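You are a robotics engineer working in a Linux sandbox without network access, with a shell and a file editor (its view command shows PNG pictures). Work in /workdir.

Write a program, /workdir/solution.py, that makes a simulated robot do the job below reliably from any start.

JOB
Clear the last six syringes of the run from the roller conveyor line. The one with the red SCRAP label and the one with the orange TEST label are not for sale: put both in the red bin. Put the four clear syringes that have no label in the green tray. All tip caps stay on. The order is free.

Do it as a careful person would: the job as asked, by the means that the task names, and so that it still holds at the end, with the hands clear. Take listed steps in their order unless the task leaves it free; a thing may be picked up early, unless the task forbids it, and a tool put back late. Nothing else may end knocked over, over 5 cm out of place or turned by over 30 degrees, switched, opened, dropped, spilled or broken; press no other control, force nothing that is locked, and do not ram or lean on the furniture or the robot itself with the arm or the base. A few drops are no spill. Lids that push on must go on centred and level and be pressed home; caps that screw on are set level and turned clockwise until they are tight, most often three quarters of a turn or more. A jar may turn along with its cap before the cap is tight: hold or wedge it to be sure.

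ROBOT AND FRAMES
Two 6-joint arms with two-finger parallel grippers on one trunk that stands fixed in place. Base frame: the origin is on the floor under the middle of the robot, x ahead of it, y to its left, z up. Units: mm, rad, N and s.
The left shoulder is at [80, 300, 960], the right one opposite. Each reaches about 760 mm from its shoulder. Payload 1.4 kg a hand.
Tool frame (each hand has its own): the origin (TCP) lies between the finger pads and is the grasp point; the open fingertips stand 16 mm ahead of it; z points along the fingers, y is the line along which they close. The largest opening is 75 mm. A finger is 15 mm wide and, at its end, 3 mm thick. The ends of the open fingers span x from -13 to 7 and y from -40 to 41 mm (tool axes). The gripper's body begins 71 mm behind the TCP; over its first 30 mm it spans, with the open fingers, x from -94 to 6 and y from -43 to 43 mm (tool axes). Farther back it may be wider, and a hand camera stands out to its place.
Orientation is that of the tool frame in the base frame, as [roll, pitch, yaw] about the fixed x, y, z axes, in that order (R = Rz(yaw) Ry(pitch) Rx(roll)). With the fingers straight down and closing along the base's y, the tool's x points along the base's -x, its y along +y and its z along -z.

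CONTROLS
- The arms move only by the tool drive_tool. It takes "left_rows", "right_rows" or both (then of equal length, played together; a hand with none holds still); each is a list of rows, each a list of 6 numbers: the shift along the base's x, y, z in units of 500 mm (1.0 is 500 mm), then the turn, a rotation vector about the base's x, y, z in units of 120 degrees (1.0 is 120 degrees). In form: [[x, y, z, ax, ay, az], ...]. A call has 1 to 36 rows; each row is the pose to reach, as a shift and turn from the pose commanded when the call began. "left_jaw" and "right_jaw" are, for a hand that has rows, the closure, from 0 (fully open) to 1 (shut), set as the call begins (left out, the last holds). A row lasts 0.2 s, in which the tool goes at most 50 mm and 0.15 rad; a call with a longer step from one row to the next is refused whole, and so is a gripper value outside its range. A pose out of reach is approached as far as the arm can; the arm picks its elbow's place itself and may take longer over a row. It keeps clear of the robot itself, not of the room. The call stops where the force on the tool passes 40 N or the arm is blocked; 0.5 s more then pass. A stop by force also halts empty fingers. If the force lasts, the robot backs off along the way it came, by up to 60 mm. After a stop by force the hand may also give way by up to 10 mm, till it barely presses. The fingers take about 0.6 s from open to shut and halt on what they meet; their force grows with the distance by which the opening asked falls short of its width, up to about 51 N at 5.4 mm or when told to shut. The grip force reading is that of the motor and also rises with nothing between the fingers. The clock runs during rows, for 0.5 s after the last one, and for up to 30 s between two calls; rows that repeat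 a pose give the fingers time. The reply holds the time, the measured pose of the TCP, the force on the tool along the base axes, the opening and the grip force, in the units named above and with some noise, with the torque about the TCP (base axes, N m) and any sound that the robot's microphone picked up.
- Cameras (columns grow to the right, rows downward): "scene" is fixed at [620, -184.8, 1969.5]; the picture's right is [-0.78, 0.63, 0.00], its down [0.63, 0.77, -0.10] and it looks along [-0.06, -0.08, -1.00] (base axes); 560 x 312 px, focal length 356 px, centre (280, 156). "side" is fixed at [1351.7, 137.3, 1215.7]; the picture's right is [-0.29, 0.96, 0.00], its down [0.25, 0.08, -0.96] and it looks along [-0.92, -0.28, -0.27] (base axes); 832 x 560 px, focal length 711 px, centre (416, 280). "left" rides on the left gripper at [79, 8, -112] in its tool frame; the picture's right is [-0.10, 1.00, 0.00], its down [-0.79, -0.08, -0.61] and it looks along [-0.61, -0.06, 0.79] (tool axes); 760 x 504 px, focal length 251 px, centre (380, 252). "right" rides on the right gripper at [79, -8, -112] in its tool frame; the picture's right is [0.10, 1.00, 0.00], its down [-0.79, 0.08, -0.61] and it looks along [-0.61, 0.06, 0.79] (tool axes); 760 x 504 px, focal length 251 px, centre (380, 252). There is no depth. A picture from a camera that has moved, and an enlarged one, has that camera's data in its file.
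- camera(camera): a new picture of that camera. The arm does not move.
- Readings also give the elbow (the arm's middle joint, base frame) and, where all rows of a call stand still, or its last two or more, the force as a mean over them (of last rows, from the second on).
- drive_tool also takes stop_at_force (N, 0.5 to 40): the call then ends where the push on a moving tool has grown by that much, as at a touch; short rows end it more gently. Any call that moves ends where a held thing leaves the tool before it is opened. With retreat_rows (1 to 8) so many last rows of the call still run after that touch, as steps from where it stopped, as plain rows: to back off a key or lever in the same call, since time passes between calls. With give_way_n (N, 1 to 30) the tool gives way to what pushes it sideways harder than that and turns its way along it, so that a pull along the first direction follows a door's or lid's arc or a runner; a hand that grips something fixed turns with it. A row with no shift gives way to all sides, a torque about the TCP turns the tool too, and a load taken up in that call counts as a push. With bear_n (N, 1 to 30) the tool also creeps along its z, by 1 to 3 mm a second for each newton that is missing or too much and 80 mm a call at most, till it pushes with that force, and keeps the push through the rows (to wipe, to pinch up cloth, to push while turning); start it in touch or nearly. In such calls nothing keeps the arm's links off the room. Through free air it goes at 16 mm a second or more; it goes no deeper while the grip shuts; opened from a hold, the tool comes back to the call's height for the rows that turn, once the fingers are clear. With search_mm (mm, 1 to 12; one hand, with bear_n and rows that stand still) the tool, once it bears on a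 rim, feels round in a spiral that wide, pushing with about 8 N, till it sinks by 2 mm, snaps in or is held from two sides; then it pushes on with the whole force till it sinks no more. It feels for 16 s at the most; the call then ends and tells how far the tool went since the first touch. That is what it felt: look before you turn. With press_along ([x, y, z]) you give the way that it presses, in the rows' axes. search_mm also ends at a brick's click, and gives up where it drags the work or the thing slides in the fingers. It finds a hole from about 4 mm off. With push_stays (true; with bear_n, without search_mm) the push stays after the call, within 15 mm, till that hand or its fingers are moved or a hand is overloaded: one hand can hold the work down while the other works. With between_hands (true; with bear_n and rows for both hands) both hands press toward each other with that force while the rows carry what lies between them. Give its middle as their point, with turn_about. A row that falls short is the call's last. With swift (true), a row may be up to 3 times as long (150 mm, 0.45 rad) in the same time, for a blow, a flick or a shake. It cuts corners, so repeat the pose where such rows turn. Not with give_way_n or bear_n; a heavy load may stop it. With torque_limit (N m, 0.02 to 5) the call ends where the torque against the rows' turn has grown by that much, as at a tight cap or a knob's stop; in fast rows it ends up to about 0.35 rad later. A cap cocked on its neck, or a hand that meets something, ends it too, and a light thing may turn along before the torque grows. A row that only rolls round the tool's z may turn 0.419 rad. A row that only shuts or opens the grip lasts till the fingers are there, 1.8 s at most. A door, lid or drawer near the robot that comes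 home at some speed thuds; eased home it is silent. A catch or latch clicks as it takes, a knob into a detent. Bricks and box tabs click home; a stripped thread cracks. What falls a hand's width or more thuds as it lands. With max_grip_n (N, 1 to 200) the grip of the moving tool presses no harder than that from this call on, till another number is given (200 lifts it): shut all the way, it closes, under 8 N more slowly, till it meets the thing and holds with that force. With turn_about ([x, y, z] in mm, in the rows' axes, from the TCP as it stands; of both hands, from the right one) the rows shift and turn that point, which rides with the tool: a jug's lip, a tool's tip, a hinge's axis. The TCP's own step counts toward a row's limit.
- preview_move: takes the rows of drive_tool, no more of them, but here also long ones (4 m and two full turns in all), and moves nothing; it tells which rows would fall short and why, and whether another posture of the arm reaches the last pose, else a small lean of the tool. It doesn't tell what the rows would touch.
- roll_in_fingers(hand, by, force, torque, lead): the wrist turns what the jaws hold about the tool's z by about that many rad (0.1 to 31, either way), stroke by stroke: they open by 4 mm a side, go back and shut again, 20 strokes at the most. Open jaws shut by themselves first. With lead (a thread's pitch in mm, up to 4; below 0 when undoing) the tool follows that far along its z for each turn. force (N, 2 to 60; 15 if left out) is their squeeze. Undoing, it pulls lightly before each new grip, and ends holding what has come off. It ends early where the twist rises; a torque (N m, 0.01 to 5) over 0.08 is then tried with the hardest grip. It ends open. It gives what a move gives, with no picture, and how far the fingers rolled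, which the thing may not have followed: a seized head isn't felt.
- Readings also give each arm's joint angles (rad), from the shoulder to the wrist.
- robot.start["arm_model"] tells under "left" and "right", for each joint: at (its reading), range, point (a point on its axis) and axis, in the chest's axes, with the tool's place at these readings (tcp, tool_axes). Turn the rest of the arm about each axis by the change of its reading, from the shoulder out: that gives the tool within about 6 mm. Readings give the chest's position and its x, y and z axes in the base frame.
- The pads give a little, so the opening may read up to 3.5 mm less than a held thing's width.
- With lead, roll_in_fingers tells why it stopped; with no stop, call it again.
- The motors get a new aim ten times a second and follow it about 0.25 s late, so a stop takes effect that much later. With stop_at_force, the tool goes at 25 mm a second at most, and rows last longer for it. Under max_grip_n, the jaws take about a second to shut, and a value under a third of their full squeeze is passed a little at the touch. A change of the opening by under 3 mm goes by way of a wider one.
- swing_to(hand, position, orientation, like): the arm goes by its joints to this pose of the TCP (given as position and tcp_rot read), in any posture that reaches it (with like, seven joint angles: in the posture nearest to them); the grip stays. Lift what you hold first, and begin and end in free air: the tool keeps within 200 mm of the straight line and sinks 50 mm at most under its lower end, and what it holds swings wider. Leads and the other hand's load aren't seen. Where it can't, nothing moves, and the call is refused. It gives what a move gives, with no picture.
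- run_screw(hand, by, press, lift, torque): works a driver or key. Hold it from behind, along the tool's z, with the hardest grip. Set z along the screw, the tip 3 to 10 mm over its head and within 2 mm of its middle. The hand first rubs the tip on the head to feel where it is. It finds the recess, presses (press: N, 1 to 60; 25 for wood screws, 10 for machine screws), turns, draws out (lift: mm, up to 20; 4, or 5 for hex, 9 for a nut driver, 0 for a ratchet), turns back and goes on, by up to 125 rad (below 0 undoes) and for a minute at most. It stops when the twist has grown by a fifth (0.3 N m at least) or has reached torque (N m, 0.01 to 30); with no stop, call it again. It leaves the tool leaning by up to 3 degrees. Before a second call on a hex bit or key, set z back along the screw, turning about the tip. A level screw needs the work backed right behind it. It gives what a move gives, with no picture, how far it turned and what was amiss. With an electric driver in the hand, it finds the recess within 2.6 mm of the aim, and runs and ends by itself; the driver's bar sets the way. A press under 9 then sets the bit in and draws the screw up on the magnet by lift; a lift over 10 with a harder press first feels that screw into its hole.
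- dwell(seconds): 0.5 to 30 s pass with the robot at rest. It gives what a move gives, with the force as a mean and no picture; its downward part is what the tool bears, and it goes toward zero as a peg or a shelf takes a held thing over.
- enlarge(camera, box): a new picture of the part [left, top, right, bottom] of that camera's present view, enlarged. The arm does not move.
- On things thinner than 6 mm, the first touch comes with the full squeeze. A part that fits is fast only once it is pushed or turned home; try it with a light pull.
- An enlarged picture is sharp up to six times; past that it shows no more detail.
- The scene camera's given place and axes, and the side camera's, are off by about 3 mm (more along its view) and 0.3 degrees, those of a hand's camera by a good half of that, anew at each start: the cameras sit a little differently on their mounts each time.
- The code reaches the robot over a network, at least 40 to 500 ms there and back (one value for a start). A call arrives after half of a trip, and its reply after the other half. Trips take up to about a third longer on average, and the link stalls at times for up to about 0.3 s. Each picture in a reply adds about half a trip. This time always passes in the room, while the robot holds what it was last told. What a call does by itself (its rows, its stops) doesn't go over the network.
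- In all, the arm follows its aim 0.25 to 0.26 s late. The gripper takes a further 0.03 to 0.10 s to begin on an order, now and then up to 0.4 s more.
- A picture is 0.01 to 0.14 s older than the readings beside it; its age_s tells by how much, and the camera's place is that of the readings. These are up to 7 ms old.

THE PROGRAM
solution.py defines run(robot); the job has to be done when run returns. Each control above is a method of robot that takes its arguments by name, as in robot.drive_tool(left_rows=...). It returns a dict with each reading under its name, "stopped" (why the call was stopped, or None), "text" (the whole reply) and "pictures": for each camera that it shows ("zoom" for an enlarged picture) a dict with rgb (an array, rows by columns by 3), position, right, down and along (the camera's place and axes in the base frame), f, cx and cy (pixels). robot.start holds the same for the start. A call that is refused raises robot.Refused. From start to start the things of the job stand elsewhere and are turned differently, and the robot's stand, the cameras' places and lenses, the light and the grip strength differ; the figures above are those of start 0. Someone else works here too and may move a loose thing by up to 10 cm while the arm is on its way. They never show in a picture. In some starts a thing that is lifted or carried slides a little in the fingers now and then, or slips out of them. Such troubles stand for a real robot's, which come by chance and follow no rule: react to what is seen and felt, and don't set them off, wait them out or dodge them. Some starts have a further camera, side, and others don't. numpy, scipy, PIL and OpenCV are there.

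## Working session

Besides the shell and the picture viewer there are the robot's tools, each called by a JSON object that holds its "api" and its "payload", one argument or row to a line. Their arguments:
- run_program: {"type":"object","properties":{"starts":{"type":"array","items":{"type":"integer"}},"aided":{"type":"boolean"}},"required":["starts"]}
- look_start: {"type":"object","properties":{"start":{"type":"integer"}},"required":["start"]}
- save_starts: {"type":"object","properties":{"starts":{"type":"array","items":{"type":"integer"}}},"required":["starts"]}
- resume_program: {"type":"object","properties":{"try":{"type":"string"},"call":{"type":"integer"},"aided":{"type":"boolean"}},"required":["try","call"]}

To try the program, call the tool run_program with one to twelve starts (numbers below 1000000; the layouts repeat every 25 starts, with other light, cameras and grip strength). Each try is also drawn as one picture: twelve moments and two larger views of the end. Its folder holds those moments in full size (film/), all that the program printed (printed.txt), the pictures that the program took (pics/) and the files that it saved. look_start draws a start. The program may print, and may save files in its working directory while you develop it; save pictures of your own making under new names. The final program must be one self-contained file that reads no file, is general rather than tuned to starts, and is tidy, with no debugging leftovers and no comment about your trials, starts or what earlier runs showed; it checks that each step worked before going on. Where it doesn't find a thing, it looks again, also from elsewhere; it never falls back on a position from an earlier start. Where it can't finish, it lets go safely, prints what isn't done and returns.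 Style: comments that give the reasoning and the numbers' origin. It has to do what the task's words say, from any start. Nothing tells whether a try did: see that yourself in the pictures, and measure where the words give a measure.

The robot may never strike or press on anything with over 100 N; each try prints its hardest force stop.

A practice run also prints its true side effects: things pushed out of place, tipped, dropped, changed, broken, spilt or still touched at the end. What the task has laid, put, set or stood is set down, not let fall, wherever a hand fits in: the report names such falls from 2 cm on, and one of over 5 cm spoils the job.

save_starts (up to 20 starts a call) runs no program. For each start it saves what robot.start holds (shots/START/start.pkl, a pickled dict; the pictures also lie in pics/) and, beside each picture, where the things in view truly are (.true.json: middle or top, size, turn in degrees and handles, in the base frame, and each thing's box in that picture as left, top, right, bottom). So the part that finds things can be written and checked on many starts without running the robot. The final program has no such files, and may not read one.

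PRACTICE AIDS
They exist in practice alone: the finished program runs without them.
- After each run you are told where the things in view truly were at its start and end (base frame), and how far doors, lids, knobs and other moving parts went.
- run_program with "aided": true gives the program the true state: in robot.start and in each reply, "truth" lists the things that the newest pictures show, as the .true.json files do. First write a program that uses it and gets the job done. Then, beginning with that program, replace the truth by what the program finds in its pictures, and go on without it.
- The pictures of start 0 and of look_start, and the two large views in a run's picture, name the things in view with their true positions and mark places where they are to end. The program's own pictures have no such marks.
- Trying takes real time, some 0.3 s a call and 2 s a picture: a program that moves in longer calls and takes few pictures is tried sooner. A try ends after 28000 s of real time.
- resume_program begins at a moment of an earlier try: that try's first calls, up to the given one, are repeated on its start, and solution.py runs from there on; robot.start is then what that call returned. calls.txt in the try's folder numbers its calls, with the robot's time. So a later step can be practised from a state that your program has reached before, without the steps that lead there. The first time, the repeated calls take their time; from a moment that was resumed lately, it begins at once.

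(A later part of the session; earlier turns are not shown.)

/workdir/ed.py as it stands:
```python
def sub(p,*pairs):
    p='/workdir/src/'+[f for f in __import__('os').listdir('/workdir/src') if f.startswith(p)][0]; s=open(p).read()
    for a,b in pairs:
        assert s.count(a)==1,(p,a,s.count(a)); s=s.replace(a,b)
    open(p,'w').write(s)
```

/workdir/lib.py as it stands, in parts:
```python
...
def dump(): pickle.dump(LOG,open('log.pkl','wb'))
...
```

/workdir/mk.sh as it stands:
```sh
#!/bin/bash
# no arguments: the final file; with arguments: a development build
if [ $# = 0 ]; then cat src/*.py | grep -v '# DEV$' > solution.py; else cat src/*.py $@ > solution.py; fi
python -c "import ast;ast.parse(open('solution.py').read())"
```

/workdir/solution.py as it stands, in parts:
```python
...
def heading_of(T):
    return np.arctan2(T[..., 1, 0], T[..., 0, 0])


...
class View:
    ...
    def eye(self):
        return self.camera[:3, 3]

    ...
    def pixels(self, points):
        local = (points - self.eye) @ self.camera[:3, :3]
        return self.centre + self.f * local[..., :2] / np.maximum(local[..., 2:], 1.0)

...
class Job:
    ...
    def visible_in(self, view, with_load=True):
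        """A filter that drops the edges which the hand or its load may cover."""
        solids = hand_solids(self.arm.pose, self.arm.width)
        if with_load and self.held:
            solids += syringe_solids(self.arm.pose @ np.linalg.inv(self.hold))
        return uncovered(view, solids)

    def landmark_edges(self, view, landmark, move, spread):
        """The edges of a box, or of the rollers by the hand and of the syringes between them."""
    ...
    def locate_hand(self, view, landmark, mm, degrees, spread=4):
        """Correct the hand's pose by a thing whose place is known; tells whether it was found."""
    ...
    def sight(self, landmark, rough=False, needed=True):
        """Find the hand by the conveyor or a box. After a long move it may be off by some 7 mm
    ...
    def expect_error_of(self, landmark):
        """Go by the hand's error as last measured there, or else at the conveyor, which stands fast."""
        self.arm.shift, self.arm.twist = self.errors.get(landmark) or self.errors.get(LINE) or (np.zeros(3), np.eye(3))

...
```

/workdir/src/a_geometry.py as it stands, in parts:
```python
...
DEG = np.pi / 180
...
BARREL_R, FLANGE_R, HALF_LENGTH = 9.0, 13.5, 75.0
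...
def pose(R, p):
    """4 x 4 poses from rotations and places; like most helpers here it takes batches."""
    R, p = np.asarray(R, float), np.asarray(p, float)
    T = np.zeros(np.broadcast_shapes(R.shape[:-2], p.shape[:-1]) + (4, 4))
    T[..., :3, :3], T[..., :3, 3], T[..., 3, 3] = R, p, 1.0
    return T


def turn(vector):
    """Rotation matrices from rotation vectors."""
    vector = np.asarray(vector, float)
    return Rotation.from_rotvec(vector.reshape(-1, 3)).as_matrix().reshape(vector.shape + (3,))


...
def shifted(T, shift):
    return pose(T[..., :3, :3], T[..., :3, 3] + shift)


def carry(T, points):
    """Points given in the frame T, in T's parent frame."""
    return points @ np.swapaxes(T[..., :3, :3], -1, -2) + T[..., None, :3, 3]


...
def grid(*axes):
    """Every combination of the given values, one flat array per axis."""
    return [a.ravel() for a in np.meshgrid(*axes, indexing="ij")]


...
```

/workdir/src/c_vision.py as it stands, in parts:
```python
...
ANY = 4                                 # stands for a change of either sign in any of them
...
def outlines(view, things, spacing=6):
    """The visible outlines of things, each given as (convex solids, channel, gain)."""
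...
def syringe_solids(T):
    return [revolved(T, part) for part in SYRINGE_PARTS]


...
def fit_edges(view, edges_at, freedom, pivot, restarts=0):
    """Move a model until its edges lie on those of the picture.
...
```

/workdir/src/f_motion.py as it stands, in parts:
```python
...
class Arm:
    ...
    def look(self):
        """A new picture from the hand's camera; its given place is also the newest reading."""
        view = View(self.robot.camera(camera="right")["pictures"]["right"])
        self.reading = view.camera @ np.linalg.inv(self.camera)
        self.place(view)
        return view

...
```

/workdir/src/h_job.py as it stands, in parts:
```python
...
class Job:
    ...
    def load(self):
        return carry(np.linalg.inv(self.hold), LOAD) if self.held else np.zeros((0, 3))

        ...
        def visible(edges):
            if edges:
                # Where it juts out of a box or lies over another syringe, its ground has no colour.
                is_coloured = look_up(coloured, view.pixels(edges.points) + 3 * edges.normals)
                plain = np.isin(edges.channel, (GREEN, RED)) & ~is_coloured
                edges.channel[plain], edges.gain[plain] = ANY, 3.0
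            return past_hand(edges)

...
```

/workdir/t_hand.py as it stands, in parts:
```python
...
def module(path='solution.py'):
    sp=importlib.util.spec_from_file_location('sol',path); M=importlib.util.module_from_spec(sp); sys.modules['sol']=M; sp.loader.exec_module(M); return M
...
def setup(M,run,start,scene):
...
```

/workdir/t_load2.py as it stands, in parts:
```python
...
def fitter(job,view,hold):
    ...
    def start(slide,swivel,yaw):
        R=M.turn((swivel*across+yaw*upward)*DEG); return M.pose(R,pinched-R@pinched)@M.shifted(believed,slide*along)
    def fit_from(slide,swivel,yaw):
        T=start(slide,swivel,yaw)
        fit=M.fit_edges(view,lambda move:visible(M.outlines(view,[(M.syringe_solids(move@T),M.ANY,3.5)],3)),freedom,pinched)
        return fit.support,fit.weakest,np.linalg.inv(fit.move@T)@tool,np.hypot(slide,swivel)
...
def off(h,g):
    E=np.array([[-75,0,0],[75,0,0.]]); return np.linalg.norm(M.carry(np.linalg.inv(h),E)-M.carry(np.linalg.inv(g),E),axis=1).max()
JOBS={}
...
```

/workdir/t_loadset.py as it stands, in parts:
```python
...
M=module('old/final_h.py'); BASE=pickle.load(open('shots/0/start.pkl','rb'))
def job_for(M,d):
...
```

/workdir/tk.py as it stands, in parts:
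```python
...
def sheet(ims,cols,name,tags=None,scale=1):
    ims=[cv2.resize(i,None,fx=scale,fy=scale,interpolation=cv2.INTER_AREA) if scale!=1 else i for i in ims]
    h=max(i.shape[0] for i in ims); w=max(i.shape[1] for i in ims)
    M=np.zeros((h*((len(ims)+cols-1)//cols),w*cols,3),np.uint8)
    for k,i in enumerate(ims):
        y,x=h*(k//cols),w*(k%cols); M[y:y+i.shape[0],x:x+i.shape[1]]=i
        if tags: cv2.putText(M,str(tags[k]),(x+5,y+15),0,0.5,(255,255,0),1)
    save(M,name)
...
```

View /workdir/view/a.png

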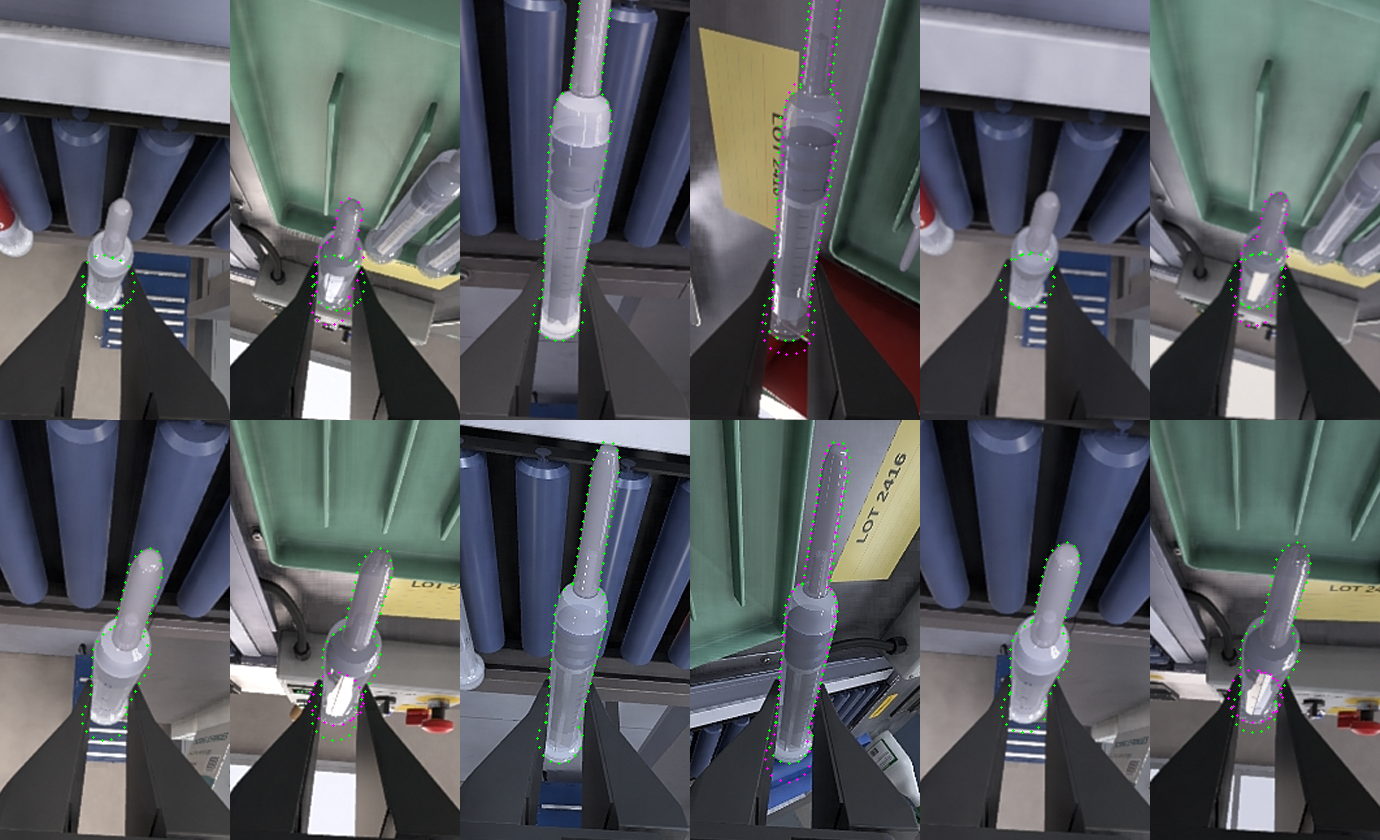

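```bash
cd /workdir && cat > t_load5.py <<'E'
from t_load2 import *
E=np.array([[-75,0,0],[75,0,0.]])
def err(h,g):
    D=M.carry(g@np.linalg.inv(h),E)-E; return abs(D[:,0]).max(),abs(D[:,2]).max()
def five(x):
    d,ns,hold,lab=x
    if d not in JOBS: JOBS.clear(); JOBS[d]=job_for(M,d)
    job,r=JOBS[d]; job.arm.width=17; rnd=np.random.default_rng(ns[0]+len(d)); F=[]
    for n in ns:
        r.n=n; v=job.arm.look(); F.append(fitter(job,v,hold)[1](0,0,0))
    if F[0][0]<.85 or max(f[0] for f in F[1:])<.8: return []
    n=ns[rnd.integers(1,len(ns))]; r.n=n; v=job.arm.look(); out=[]
    for kind in (0,1):
        a=rnd.choice([-1,1])*rnd.uniform(5,18); start,_=fitter(job,v,hold)
        wrong=np.linalg.inv(start(*((a,rnd.normal(0,2),0) if kind==0 else (rnd.normal(0,2),a,0))))@job.arm.pose
        _,ff=fitter(job,v,wrong); C=[ff(0,0,0)]
        if C[0][0]<.75: C+=list(map(ff,*M.grid(np.arange(-18,19,9),np.arange(-18,19,6),[-4,0,4])))
        out.append((kind,a,[(c[0],c[1],off(c[2],wrong),c[3],*err(c[2],hold)) for c in C]))
    return out
if __name__=='__main__':
    X=pickle.load(open('view/loads1.pkl','rb'))
    with Pool(2) as p: R=sum(p.map(five,X,6),[])
    pickle.dump(R,open('view/loads1_sim.pkl','wb')); print(len(R))
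E
time python t_load5.py; cat > t_load6.py <<'E'
import pickle,numpy as np
R=pickle.load(open('view/loads1_sim.pkl','rb')); U=pickle.load(open('view/loads1_fit.pkl','rb'))
def old(C):
    if len(C)>1:
        b=max(C[1:],key=lambda c:c[0]-.003*c[3])
        if b[0]>.84: return b
    return C[0]
def new(k,th=.84,w=0):
    def f(C):
        return max([C[0]]+[c for c in C[1:] if c[0]>th],key=lambda c:c[0]+w*c[1]-k*c[2])
    return f
for name,f in [('old',old)]+[((k,th,w),new(k,th,w)) for th in (.84,.8) for w in (0,.25) for k in (.004,.007,.01)]:
    s=''
    for kind in (0,1):
        B=np.array([f(C) for kd,a,C in R if kd==kind]); tr=B[:,0]<.6; bad=~tr&((B[:,4]>8)|(B[:,5]>10)); vb=~tr&((B[:,4]>16)|(B[:,5]>20))
        s+=' | trouble %2d bad %2d verybad %2d of %d'%(tr.sum(),bad.sum(),vb.sum(),len(B))
    B=np.array([f([(*r[3:6],0)]+r[-1]) for r in U if r[-1]])
    print(name,s,'| unchanged: jumps>16: %d, >12: %d, trouble %d'%((B[:,2]>16).sum(),(B[:,2]>12).sum(),(B[:,0]<.6).sum()))
E
python t_load6.py
```

```text
282
old  | trouble  1 bad 27 verybad  1 of 141 | trouble  4 bad 40 verybad  6 of 141 | unchanged: jumps>16: 4, >12: 6, trouble 6
(0.004, 0.84, 0)  | trouble  1 bad 24 verybad  1 of 141 | trouble  4 bad 41 verybad  7 of 141 | unchanged: jumps>16: 4, >12: 6, trouble 6
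(0.007, 0.84, 0)  | trouble  1 bad 25 verybad  1 of 141 | trouble  4 bad 42 verybad  7 of 141 | unchanged: jumps>16: 3, >12: 5, trouble 6
(0.01, 0.84, 0)  | trouble  1 bad 24 verybad  1 of 141 | trouble  4 bad 42 verybad  7 of 141 | unchanged: jumps>16: 1, >12: 3, trouble 6
(0.004, 0.84, 0.25)  | trouble  1 bad 22 verybad  1 of 141 | trouble  4 bad 40 verybad  7 of 141 | unchanged: jumps>16: 4, >12: 6, trouble 6
(0.007, 0.84, 0.25)  | trouble  1 bad 22 verybad  1 of 141 | trouble  4 bad 40 verybad  7 of 141 | unchanged: jumps>16: 3, >12: 5, trouble 6
(0.01, 0.84, 0.25)  | trouble  1 bad 23 verybad  1 of 141 | trouble  4 bad 41 verybad  8 of 141 | unchanged: jumps>16: 1, >12: 2, trouble 6
(0.004, 0.8, 0)  | trouble  0 bad 23 verybad  0 of 141 | trouble  1 bad 41 verybad  7 of 141 | unchanged: jumps>16: 5, >12: 9, trouble 4
(0.007, 0.8, 0)  | trouble  0 bad 23 verybad  0 of 141 | trouble  1 bad 42 verybad  7 of 141 | unchanged: jumps>16: 3, >12: 8, trouble 4
(0.01, 0.8, 0)  | trouble  0 bad 22 verybad  0 of 141 | trouble  1 bad 42 verybad  7 of 141 | unchanged: jumps>16: 2, >12: 6, trouble 4
(0.004, 0.8, 0.25)  | trouble  0 bad 21 verybad  0 of 141 | trouble  1 bad 40 verybad  7 of 141 | unchanged: jumps>16: 7, >12: 12, trouble 4
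(0.007, 0.8, 0.25)  | trouble  0 bad 20 verybad  0 of 141 | trouble  1 bad 39 verybad  7 of 141 | unchanged: jumps>16: 5, >12: 10, trouble 4
(0.01, 0.8, 0.25)  | trouble  0 bad 21 verybad  0 of 141 | trouble  1 bad 40 verybad  8 of 141 | unchanged: jumps>16: 2, >12: 5, trouble 4
real	2m56.890s
user	5m43.390s
sys	0m3.350s
```

```bash
cd /workdir && python - <<'E'
from ed import sub
sub('h',("""        def fit_from(slide, swivel, yaw):
            R = turn((swivel * across + yaw * upward) * DEG)
            T = pose(R, pinched - R @ pinched) @ shifted(believed, slide * along)
            fit = fit_edges(view, lambda move: visible(outlines(view, [(syringe_solids(move @ T), ANY, 3.5)], 3)),
                            freedom, pinched)
            return fit.support, fit.move @ T, np.hypot(slide, swivel)

        support, T, _ = fit_from(0, 0, 0)
        first = support  # DEV
        if support < 0.75:
            # Seen almost end on, many poses look alike; a big change needs better evidence.
            starts = grid(np.arange(-18, 19, 9), np.arange(-18, 19, 6), [-4, 0, 4])
            found = max(map(fit_from, *starts), key=lambda found: found[0] - 0.003 * found[2])
            if found[0] > 0.84:
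                support, T, _ = found
""","""        def fit_from(slide, swivel, yaw):
            R = turn((swivel * across + yaw * upward) * DEG)
            T = pose(R, pinched - R @ pinched) @ shifted(believed, slide * along)
            fit = fit_edges(view, lambda move: visible(outlines(view, [(syringe_solids(move @ T), ANY, 3.5)], 3)),
                            freedom, pinched)
            change = np.linalg.norm(carry(fit.move @ T, ENDS) - carry(believed, ENDS), axis=1).max()
            return fit.support, fit.move @ T, change

        fits = [fit_from(0, 0, 0)]
        first = fits[0][0]  # DEV
        if fits[0][0] < 0.75:
            # Seen almost end on or against a grey ground, many poses look alike. So another pose has
            # to match well, and better by 1 % of the outline for each mm by which it moves an end.
            starts = grid(np.arange(-18, 19, 9), np.arange(-18, 19, 6), [-4, 0, 4])
            fits += [found for found in map(fit_from, *starts) if found[0] > 0.84]
        support, T, _ = max(fits, key=lambda found: found[0] - 0.01 * found[2])
"""))
sub('d',("ends = carry(syringe.pose, np.outer([-HALF_LENGTH, HALF_LENGTH], [1, 0, 0]))","ends = carry(syringe.pose, ENDS)"))
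E
grep -n 'HALF_LENGTH' src/*.py | cut -c1-170; sed -n '/^HALF_LENGTH/,+14p' src/a_geometry.py
```

```text
src/a_geometry.py:31:BARREL_R, FLANGE_R, HALF_LENGTH = 9.0, 13.5, 75.0
src/c_vision.py:142:                 ((37.5, 4.2), (72, 3.1), (HALF_LENGTH, 1.8)),
src/c_vision.py:143:                 ((-HALF_LENGTH, 12), (-68, FLANGE_R), (-65.5, FLANGE_R)))
src/d_cell.py:20:    return np.select([x < -HALF_LENGTH, x < -65, x < 35, x < HALF_LENGTH], [0, FLANGE_R, BARREL_R, 4], 0)
src/d_cell.py:35:        return np.mean((abs(barrel[:, 0]) < HALF_LENGTH) & (abs(barrel[:, 1]) < 1.5 * BARREL_R)) > 0.5
src/e_survey.py:157:        return np.select([outside < 0, (outside < 7) & (abs(x) < HALF_LENGTH + 6)], [1.0, -0.8], 0)
src/e_survey.py:170:        image[(abs(x) < HALF_LENGTH + 3) & (abs(y) < radius_at(0.95 * x) + 2)] = 0
src/h_job.py:29:        points = points[np.linalg.norm(points - self.arm.reach.foot, axis=1) < FARTHEST + HALF_LENGTH]
```

```bash
cd /workdir && cp old/final_h.py solution.py && cat > /tmp/t.py <<'E'
import sys; sys.path.insert(0,'/workdir')
from t_hand import *
M=module(); ims=[]
orig=M.fit_edges; fits=[]
def spy(*a,**k):
    f=orig(*a,**k); fits.append(f); return f
M.fit_edges=spy
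for sc,ns in ((2,(28,32)),(37,(49,52)),(57,(69,72))):
    job,r=setup(M,62,457598,sc); arm=job.arm; arm.width=17; box=M.TRAY
    print(job.cell.boxes[box][:2,3].round(1),np.degrees(M.heading_of(job.cell.boxes[box])).round(1))
    r.n=17; job.sight(M.LINE,rough=True); print('line',arm.shift.round(1))
    for n in ns:
        r.n=n; fits.clear(); job.expect_error_of(M.LINE); p=arm.pose
        v=arm.look(); p=arm.pose; ok=job.locate_hand(v,box,7,3); f=fits[0]
        print(n,ok,'sup %.2f weak %.2f doubt %.1f'%(f.support,f.weakest,f.doubt),'jump',((np.linalg.inv(f.move)@p)-p)[:3,3].round(1))
        im=v.rgb.copy(); e=job.visible_in(v)(job.landmark_edges(v,box,np.eye(4) if ok else f.move,4))
        for q in v.pixels(e.points): cv2.circle(im,tuple(np.int32(q.round())),1,(255,255,0),-1)
        ims.append(cv2.resize(im[:380,80:700],None,fx=.72,fy=.72,interpolation=cv2.INTER_AREA))
sheet(ims,3,'a')
E
python /tmp/t.py
```

```text
[ 665.7 -335.2] 107.8
line [ 5.1  2.3 -5. ]
28 True sup 0.99 weak 0.89 doubt 2.6 jump [-2.2 -7.1 -1.9]
32 False sup 0.80 weak 0.12 doubt 0.6 jump [-2.5 -7.4 -1.5]
[ 665.7 -335.1] 107.8
line [ 5.1  0.5 -5.1]
49 True sup 0.99 weak 0.87 doubt 2.5 jump [-2.  -5.1 -1.2]
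52 False sup 0.82 weak 0.13 doubt 0.6 jump [-2.1 -2.9 -1.4]
[ 665.6 -335.1] 107.8
line [ 5.1  0.5 -5.1]
69 True sup 1.00 weak 0.95 doubt 2.6 jump [-1.8 -5.2 -1. ]
72 True sup 0.81 weak 0.17 doubt 0.6 jump [-2.1 -3.1 -1.5]
```

View /workdir/view/a.png

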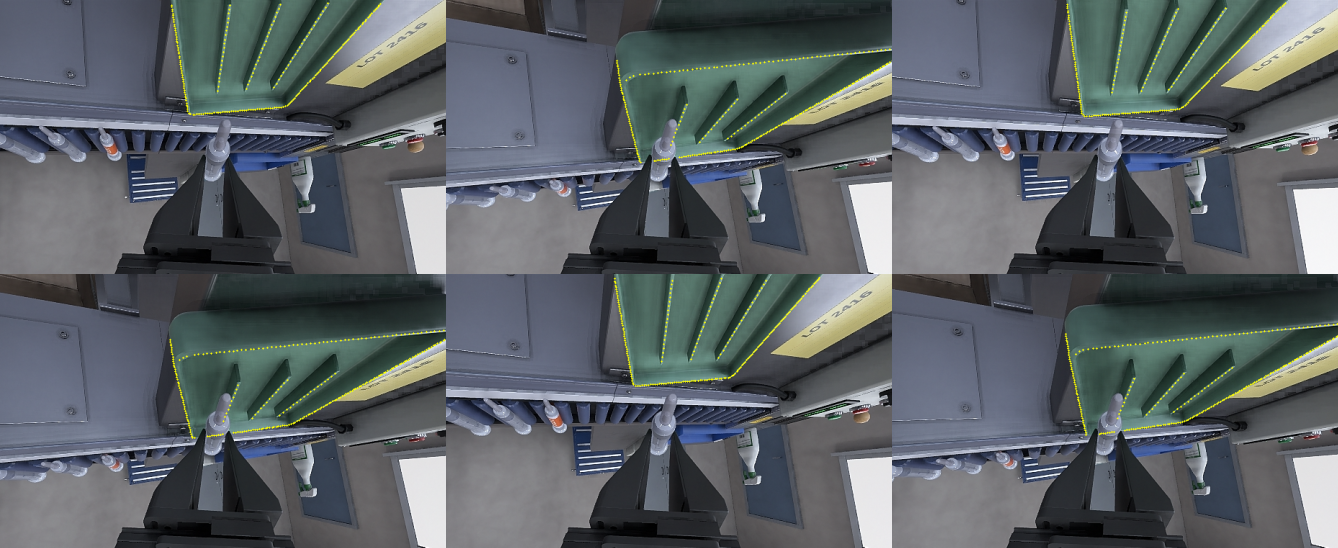

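```bash
cd /workdir && sed -n 26,36p src/a_geometry.py && python - <<'E'
from ed import sub
sub('a',("BARREL_R, FLANGE_R, HALF_LENGTH = 9.0, 13.5, 75.0\n","BARREL_R, FLANGE_R, HALF_LENGTH = 9.0, 13.5, 75.0\nENDS = np.outer([-HALF_LENGTH, HALF_LENGTH], [1, 0, 0])\n"))
E
./mk.sh && diff old/final_h.py solution.py; awk 'length>120' solution.py | wc -l; grep -nE 'DEV|note\(|truth|pickle|open\(' solution.py; python t_hand.py 61 951085 157 TRAY 170 175 180 184 187 190; python t_hand.py 61 951085 273 TRAY 285 291 295 298; md5sum solution.py
```

```text
# Sizes of the cell's fixed parts and of the goods (mm), measured in enlarged pictures.
TABLE_Z = 860.0
ROLLER_Z, ROLLER_R, ROLLER_HALF, PITCH = 879.0, 10.5, 47.5, 31.75
VALLEY_Z = 890.3        # axis of a barrel that rests on two rollers
BARREL_R, FLANGE_R, HALF_LENGTH = 9.0, 13.5, 75.0
LABEL = (-38.0, 14.0)   # the coloured stretch of a label, from the syringe's middle
BALANCE = -12.0         # its centre of mass, about the middle of barrel and flange
LYING = 11.0            # a syringe on a flat floor: its middle above that floor
WALL = 2.5              # walls and floors of tray and bin
TRAY_SIZE, BIN_SIZE = (176.0, 142.0, 20.0), (185.0, 125.0, 75.0)
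31a32
> ENDS = np.outer([-HALF_LENGTH, HALF_LENGTH], [1, 0, 0])
707c708
<         ends = carry(syringe.pose, np.outer([-HALF_LENGTH, HALF_LENGTH], [1, 0, 0]))
---
>         ends = carry(syringe.pose, ENDS)
1534c1535,1536
<             return fit.support, fit.move @ T, np.hypot(slide, swivel)
---
>             change = np.linalg.norm(carry(fit.move @ T, ENDS) - carry(believed, ENDS), axis=1).max()
>             return fit.support, fit.move @ T, change
1536,1538c1538,1541
<         support, T, _ = fit_from(0, 0, 0)
<         if support < 0.75:
<             # Seen almost end on, many poses look alike; a big change needs better evidence.
---
>         fits = [fit_from(0, 0, 0)]
>         if fits[0][0] < 0.75:
>             # Seen almost end on or against a grey ground, many poses look alike. So another pose has
>             # to match well, and better by 1 % of the outline for each mm by which it moves an end.
1540,1542c1543,1544
<             found = max(map(fit_from, *starts), key=lambda found: found[0] - 0.003 * found[2])
<             if found[0] > 0.84:
<                 support, T, _ = found
---
>             fits += [found for found in map(fit_from, *starts) if found[0] > 0.84]
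>         support, T, _ = max(fits, key=lambda found: found[0] - 0.01 * found[2])
0
180 sup 1.00 weak 1.00 doubt 1.5 shift [  0.1   6.4 -16.8] twist [-0.3 -4.9 -0.6] syr in box [ -2.2 -47.8  97.5] hold [-32.6   0.3  14.1]
184 sup 0.92 weak 0.31 doubt 1.3 shift [ -0.7   5.  -14.7] twist [ 0.1 -5.3 -0.9] syr in box [ 20.4 -48.3  53.9] hold [-29.9   0.1  15.1]
187 sup 1.00 weak 1.00 doubt 1.6 shift [ -0.7   5.8 -14.9] twist [-0.4 -4.8 -0.6] syr in box [  0.5 -47.4  90.6] hold [-31.1   0.3  14.9]
190 sup 1.00 weak 1.00 doubt 0.8 shift [ -1.2   5.8 -15.6] twist [ 0.  -4.8 -0.8] syr in box [ 23.  -46.6  35.7] hold [-30.3   0.1  14.9]
295 sup 1.00 weak 1.00 doubt 1.3 shift [ -0.5   8.2 -16.4] twist [ 1.  -4.9 -0.6] syr in box [ -0.2 -53.9  94.3] hold [-31.6   0.   15.4]
298 sup 1.00 weak 1.00 doubt 1.4 shift [ -1.    6.7 -13.9] twist [ 1.3 -5.  -0.7] syr in box [ -3.1 -46.7  54.4] hold [-31.8   0.1  15.2]
b6c0ddffd521f29218618d1983c3f94f  solution.py
```

```bash
cd /workdir && cp solution.py old/final_i.py && cp -r src old/v32_final_i && md5sum old/final_i.py
```

```text
b6c0ddffd521f29218618d1983c3f94f  old/final_i.py
```

{"api": "run_program", "payload": {
  "starts": [951085,220525,457598,442819]
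}}

```text
start 951085: the program ran to its end; ended at 306 s after 208 calls; force stops 0; side effects: none; picture: runs/064_start951085/film.png
truly, at the start (base frame, mm): syringe middle [521.0, -568.0, 890.0], turned 0.0 degrees; syringe tray middle [621.0, -348.0, 872.0], turned -178.0 degrees; syringe middle [394.0, -567.0, 890.0], turned 0.0 degrees; syringe middle [331.0, -566.0, 890.0], turned 0.0 degrees; syringe middle [267.0, -567.0, 890.0], turned 0.0 degrees; test syringe middle [458.0, -563.0, 890.0], turned 180.0 degrees; reject bin middle [626.0, -175.0, 897.0], turned -91.0 degrees; scrap syringe middle [204.0, -563.0, 890.0], turned 180.0 degrees; tip cap middle [203.0, -497.0, 890.0], turned 180.0 degrees; syringe plunger middle [204.0, -584.0, 890.0], slid to -0.0 (shut 0.0, open 66.0); tip cap middle [267.0, -501.0, 891.0], turned 0.0 degrees; syringe plunger middle [267.0, -588.0, 890.0], slid to 0.0 (shut 0.0, open 66.0); tip cap middle [331.0, -500.0, 891.0], turned 0.0 degrees; syringe plunger middle [331.0, -587.0, 890.0], slid to 0.0 (shut 0.0, open 66.0); roller chain middle [346.0, -560.0, 879.0], slid to -0.0 (shut -4.0, open 36.0); tip cap middle [394.0, -501.0, 891.0], turned 0.0 degrees
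truly, at the end (base frame, mm): syringe middle [605.0, -338.0, 876.0], turned -178.0 degrees; syringe tray middle [621.0, -348.0, 872.0], turned -178.0 degrees; syringe middle [572.0, -357.0, 877.0], turned 0.0 degrees; syringe middle [640.0, -333.0, 876.0], turned 7.0 degrees; syringe middle [675.0, -355.0, 877.0], turned 5.0 degrees; test syringe middle [641.0, -143.0, 875.0], turned -90.0 degrees; reject bin middle [626.0, -174.0, 897.0], turned -91.0 degrees; scrap syringe middle [637.0, -181.0, 875.0], turned -112.0 degrees; tip cap middle [575.0, -140.0, 872.0], turned -90.0 degrees; tip cap middle [576.0, -156.0, 872.0], turned -112.0 degrees; tip cap middle [571.0, -291.0, 873.0], turned -1.0 degrees
truly, parts that move: syringe plunger slides from 0 (shut) to 66 (open) mm: -0 at the start, -0 to -0 on the way, 0 at the end; roller chain slides from -4 (shut) to 36 (open) mm: -0 at the start, -0 to -0 on the way, -0 at the end; speed dial turns from 0 (shut) to 100 (open) degrees: 50 at the start, 50 to 50 on the way, 50 at the end; conveyor emergency stop slides from 0 (shut) to 8 (open) mm: 0 at the start, 0 to 0 on the way, 0 at the end
Done: 4 of 4 syringes seen in the green tray.
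Done: 2 of 2 syringes seen in the red bin.

start 220525: the program ran to its end; ended at 412 s after 262 calls; force stops 0; side effects: none; picture: runs/064_start220525/film.png
truly, at the start (base frame, mm): syringe middle [770.0, -316.0, 890.0], turned 45.0 degrees; syringe tray middle [683.0, -89.0, 872.0], turned 115.0 degrees; syringe middle [680.0, -405.0, 890.0], turned 45.0 degrees; syringe middle [634.0, -450.0, 890.0], turned 45.0 degrees; syringe middle [589.0, -495.0, 890.0], turned 45.0 degrees; test syringe middle [722.0, -357.0, 890.0], turned -135.0 degrees; reject bin middle [573.0, 42.0, 897.0], turned 135.0 degrees; scrap syringe middle [542.0, -537.0, 890.0], turned -135.0 degrees; sponge middle [530.0, 219.0, 876.0]; tip cap middle [543.0, -448.0, 891.0], turned 45.0 degrees; tip cap middle [495.0, -490.0, 890.0], turned -135.0 degrees; tip cap middle [587.0, -403.0, 891.0], turned 45.0 degrees; tip cap middle [633.0, -359.0, 891.0], turned 45.0 degrees; tip cap middle [675.0, -311.0, 890.0], turned -135.0 degrees; roller chain middle [641.0, -434.0, 879.0], slid to -0.0 (shut -4.0, open 36.0); syringe plunger middle [604.0, -510.0, 890.0], slid to 0.0 (shut 0.0, open 66.0)
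truly, at the end (base frame, mm): syringe middle [672.0, -38.0, 875.0], turned 119.0 degrees; syringe tray middle [684.0, -90.0, 872.0], turned 115.0 degrees; syringe middle [684.0, -64.0, 876.0], turned 110.0 degrees; syringe middle [697.0, -96.0, 877.0], turned 12.0 degrees; syringe middle [712.0, -126.0, 878.0], turned 115.0 degrees; test syringe middle [562.0, 70.0, 875.0], turned -38.0 degrees; reject bin middle [573.0, 42.0, 897.0], turned 135.0 degrees; scrap syringe middle [586.0, 46.0, 875.0], turned -45.0 degrees; sponge middle [530.0, 219.0, 876.0]; syringe plunger middle [576.0, 86.0, 876.0], slid to -0.0 (shut 0.0, open 66.0); tip cap middle [518.0, 21.0, 872.0], turned -37.0 degrees; syringe plunger middle [601.0, 61.0, 876.0], slid to -0.0 (shut 0.0, open 66.0); tip cap middle [540.0, -1.0, 872.0], turned -45.0 degrees; kitchen scale middle [746.0, 350.0, 869.0], turned 135.0 degrees; tip cap middle [614.0, -68.0, 873.0], turned 119.0 degrees; batch card middle [760.0, 60.0, 860.0], turned 139.0 degrees
truly, parts that move: roller chain slides from -4 (shut) to 36 (open) mm: -0 at the start, -0 to -0 on the way, -0 at the end; syringe plunger slides from 0 (shut) to 66 (open) mm: 0 at the start, 0 to 0 on the way, -0 at the end; conveyor emergency stop slides from 0 (shut) to 8 (open) mm: 0 at the start, 0 to 0 on the way, 0 at the end
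Done: 4 of 4 syringes seen in the green tray.
Done: 2 of 2 syringes seen in the red bin.

start 457598: the program ran to its end; ended at 296 s after 215 calls; force stops 0; side effects: none; picture: runs/064_start457598/film.png
truly, at the start (base frame, mm): syringe middle [571.0, -568.0, 890.0], turned 0.0 degrees; syringe tray middle [660.0, -332.0, 872.0], turned 18.0 degrees; syringe middle [444.0, -567.0, 890.0], turned 0.0 degrees; syringe middle [381.0, -566.0, 890.0], turned 0.0 degrees; syringe middle [317.0, -567.0, 890.0], turned 0.0 degrees; test syringe middle [508.0, -563.0, 890.0], turned 180.0 degrees; reject bin middle [651.0, -113.0, 897.0], turned -3.0 degrees; scrap syringe middle [254.0, -563.0, 890.0], turned 180.0 degrees; tip cap middle [253.0, -497.0, 890.0], turned 180.0 degrees; syringe plunger middle [254.0, -584.0, 890.0], slid to -0.0 (shut 0.0, open 66.0); tip cap middle [317.0, -501.0, 891.0], turned 0.0 degrees; syringe plunger middle [317.0, -588.0, 890.0], slid to 0.0 (shut 0.0, open 66.0); tip cap middle [381.0, -500.0, 891.0], turned 0.0 degrees; syringe plunger middle [381.0, -587.0, 890.0], slid to 0.0 (shut 0.0, open 66.0); roller chain middle [396.0, -560.0, 879.0], slid to -0.0 (shut -4.0, open 36.0); tip cap middle [444.0, -501.0, 891.0], turned 0.0 degrees
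truly, at the end (base frame, mm): syringe middle [617.0, -358.0, 877.0], turned 20.0 degrees; syringe tray middle [657.0, -333.0, 872.0], turned 18.0 degrees; syringe middle [680.0, -331.0, 876.0], turned 16.0 degrees; syringe middle [645.0, -329.0, 876.0], turned -169.0 degrees; syringe middle [710.0, -322.0, 876.0], turned 17.0 degrees; test syringe middle [692.0, -105.0, 875.0], turned -1.0 degrees; reject bin middle [651.0, -113.0, 897.0], turned -3.0 degrees; scrap syringe middle [660.0, -105.0, 875.0], turned 5.0 degrees
truly, parts that move: syringe plunger slides from 0 (shut) to 66 (open) mm: -0 at the start, -0 to -0 on the way, -0 at the end; roller chain slides from -4 (shut) to 36 (open) mm: -0 at the start, -0 to -0 on the way, -0 at the end; conveyor emergency stop slides from 0 (shut) to 8 (open) mm: 0 at the start, 0 to 0 on the way, 0 at the end; speed dial turns from 0 (shut) to 100 (open) degrees: 50 at the start, 50 to 50 on the way, 50 at the end
Done: 4 of 4 syringes seen in the green tray.
Done: 2 of 2 syringes seen in the red bin.

start 442819: the program ran to its end; ended at 288 s after 217 calls; force stops 0; side effects: none; picture: runs/064_start442819/film.png
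truly, at the start (base frame, mm): syringe middle [521.0, -568.0, 890.0], turned 0.0 degrees; syringe tray middle [633.0, -363.0, 870.0], turned -90.0 degrees; syringe middle [394.0, -567.0, 890.0], turned 0.0 degrees; syringe middle [331.0, -566.0, 890.0], turned 0.0 degrees; syringe middle [267.0, -567.0, 890.0], turned 0.0 degrees; test syringe middle [458.0, -563.0, 890.0], turned 180.0 degrees; reject bin middle [616.0, -176.0, 897.0], turned -83.0 degrees; scrap syringe middle [204.0, -563.0, 890.0], turned 180.0 degrees; tip cap middle [203.0, -497.0, 890.0], turned 180.0 degrees; syringe plunger middle [204.0, -584.0, 890.0], slid to -0.0 (shut 0.0, open 66.0); tip cap middle [267.0, -501.0, 891.0], turned 0.0 degrees; syringe plunger middle [267.0, -588.0, 890.0], slid to 0.0 (shut 0.0, open 66.0); tip cap middle [331.0, -500.0, 891.0], turned 0.0 degrees; syringe plunger middle [331.0, -587.0, 890.0], slid to 0.0 (shut 0.0, open 66.0); roller chain middle [346.0, -560.0, 879.0], slid to -0.0 (shut -4.0, open 36.0); tip cap middle [394.0, -501.0, 891.0], turned 0.0 degrees
truly, at the end (base frame, mm): syringe middle [640.0, -380.0, 875.0], turned 92.0 degrees; syringe tray middle [633.0, -364.0, 870.0], turned -90.0 degrees; syringe middle [642.0, -346.0, 875.0], turned 89.0 degrees; syringe middle [642.0, -313.0, 875.0], turned 88.0 degrees; syringe middle [643.0, -418.0, 875.0], turned 92.0 degrees; test syringe middle [627.0, -173.0, 875.0], turned -76.0 degrees; reject bin middle [616.0, -176.0, 897.0], turned -83.0 degrees; scrap syringe middle [624.0, -138.0, 875.0], turned -89.0 degrees; tip cap middle [558.0, -138.0, 872.0], turned -89.0 degrees; tip cap middle [562.0, -180.0, 872.0], turned -76.0 degrees; tip cap middle [576.0, -313.0, 872.0],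 turned 88.0 degrees
truly, parts that move: syringe plunger slides from 0 (shut) to 66 (open) mm: -0 at the start, -0 to -0 on the way, -0 at the end; roller chain slides from -4 (shut) to 36 (open) mm: -0 at the start, -0 to -0 on the way, -0 at the end; speed dial turns from 0 (shut) to 100 (open) degrees: 50 at the start, 50 to 50 on the way, 50 at the end; conveyor emergency stop slides from 0 (shut) to 8 (open) mm: 0 at the start, 0 to 0 on the way, 0 at the end
Done: 4 of 4 syringes seen in the green tray.
Done: 2 of 2 syringes seen in the red bin.
```

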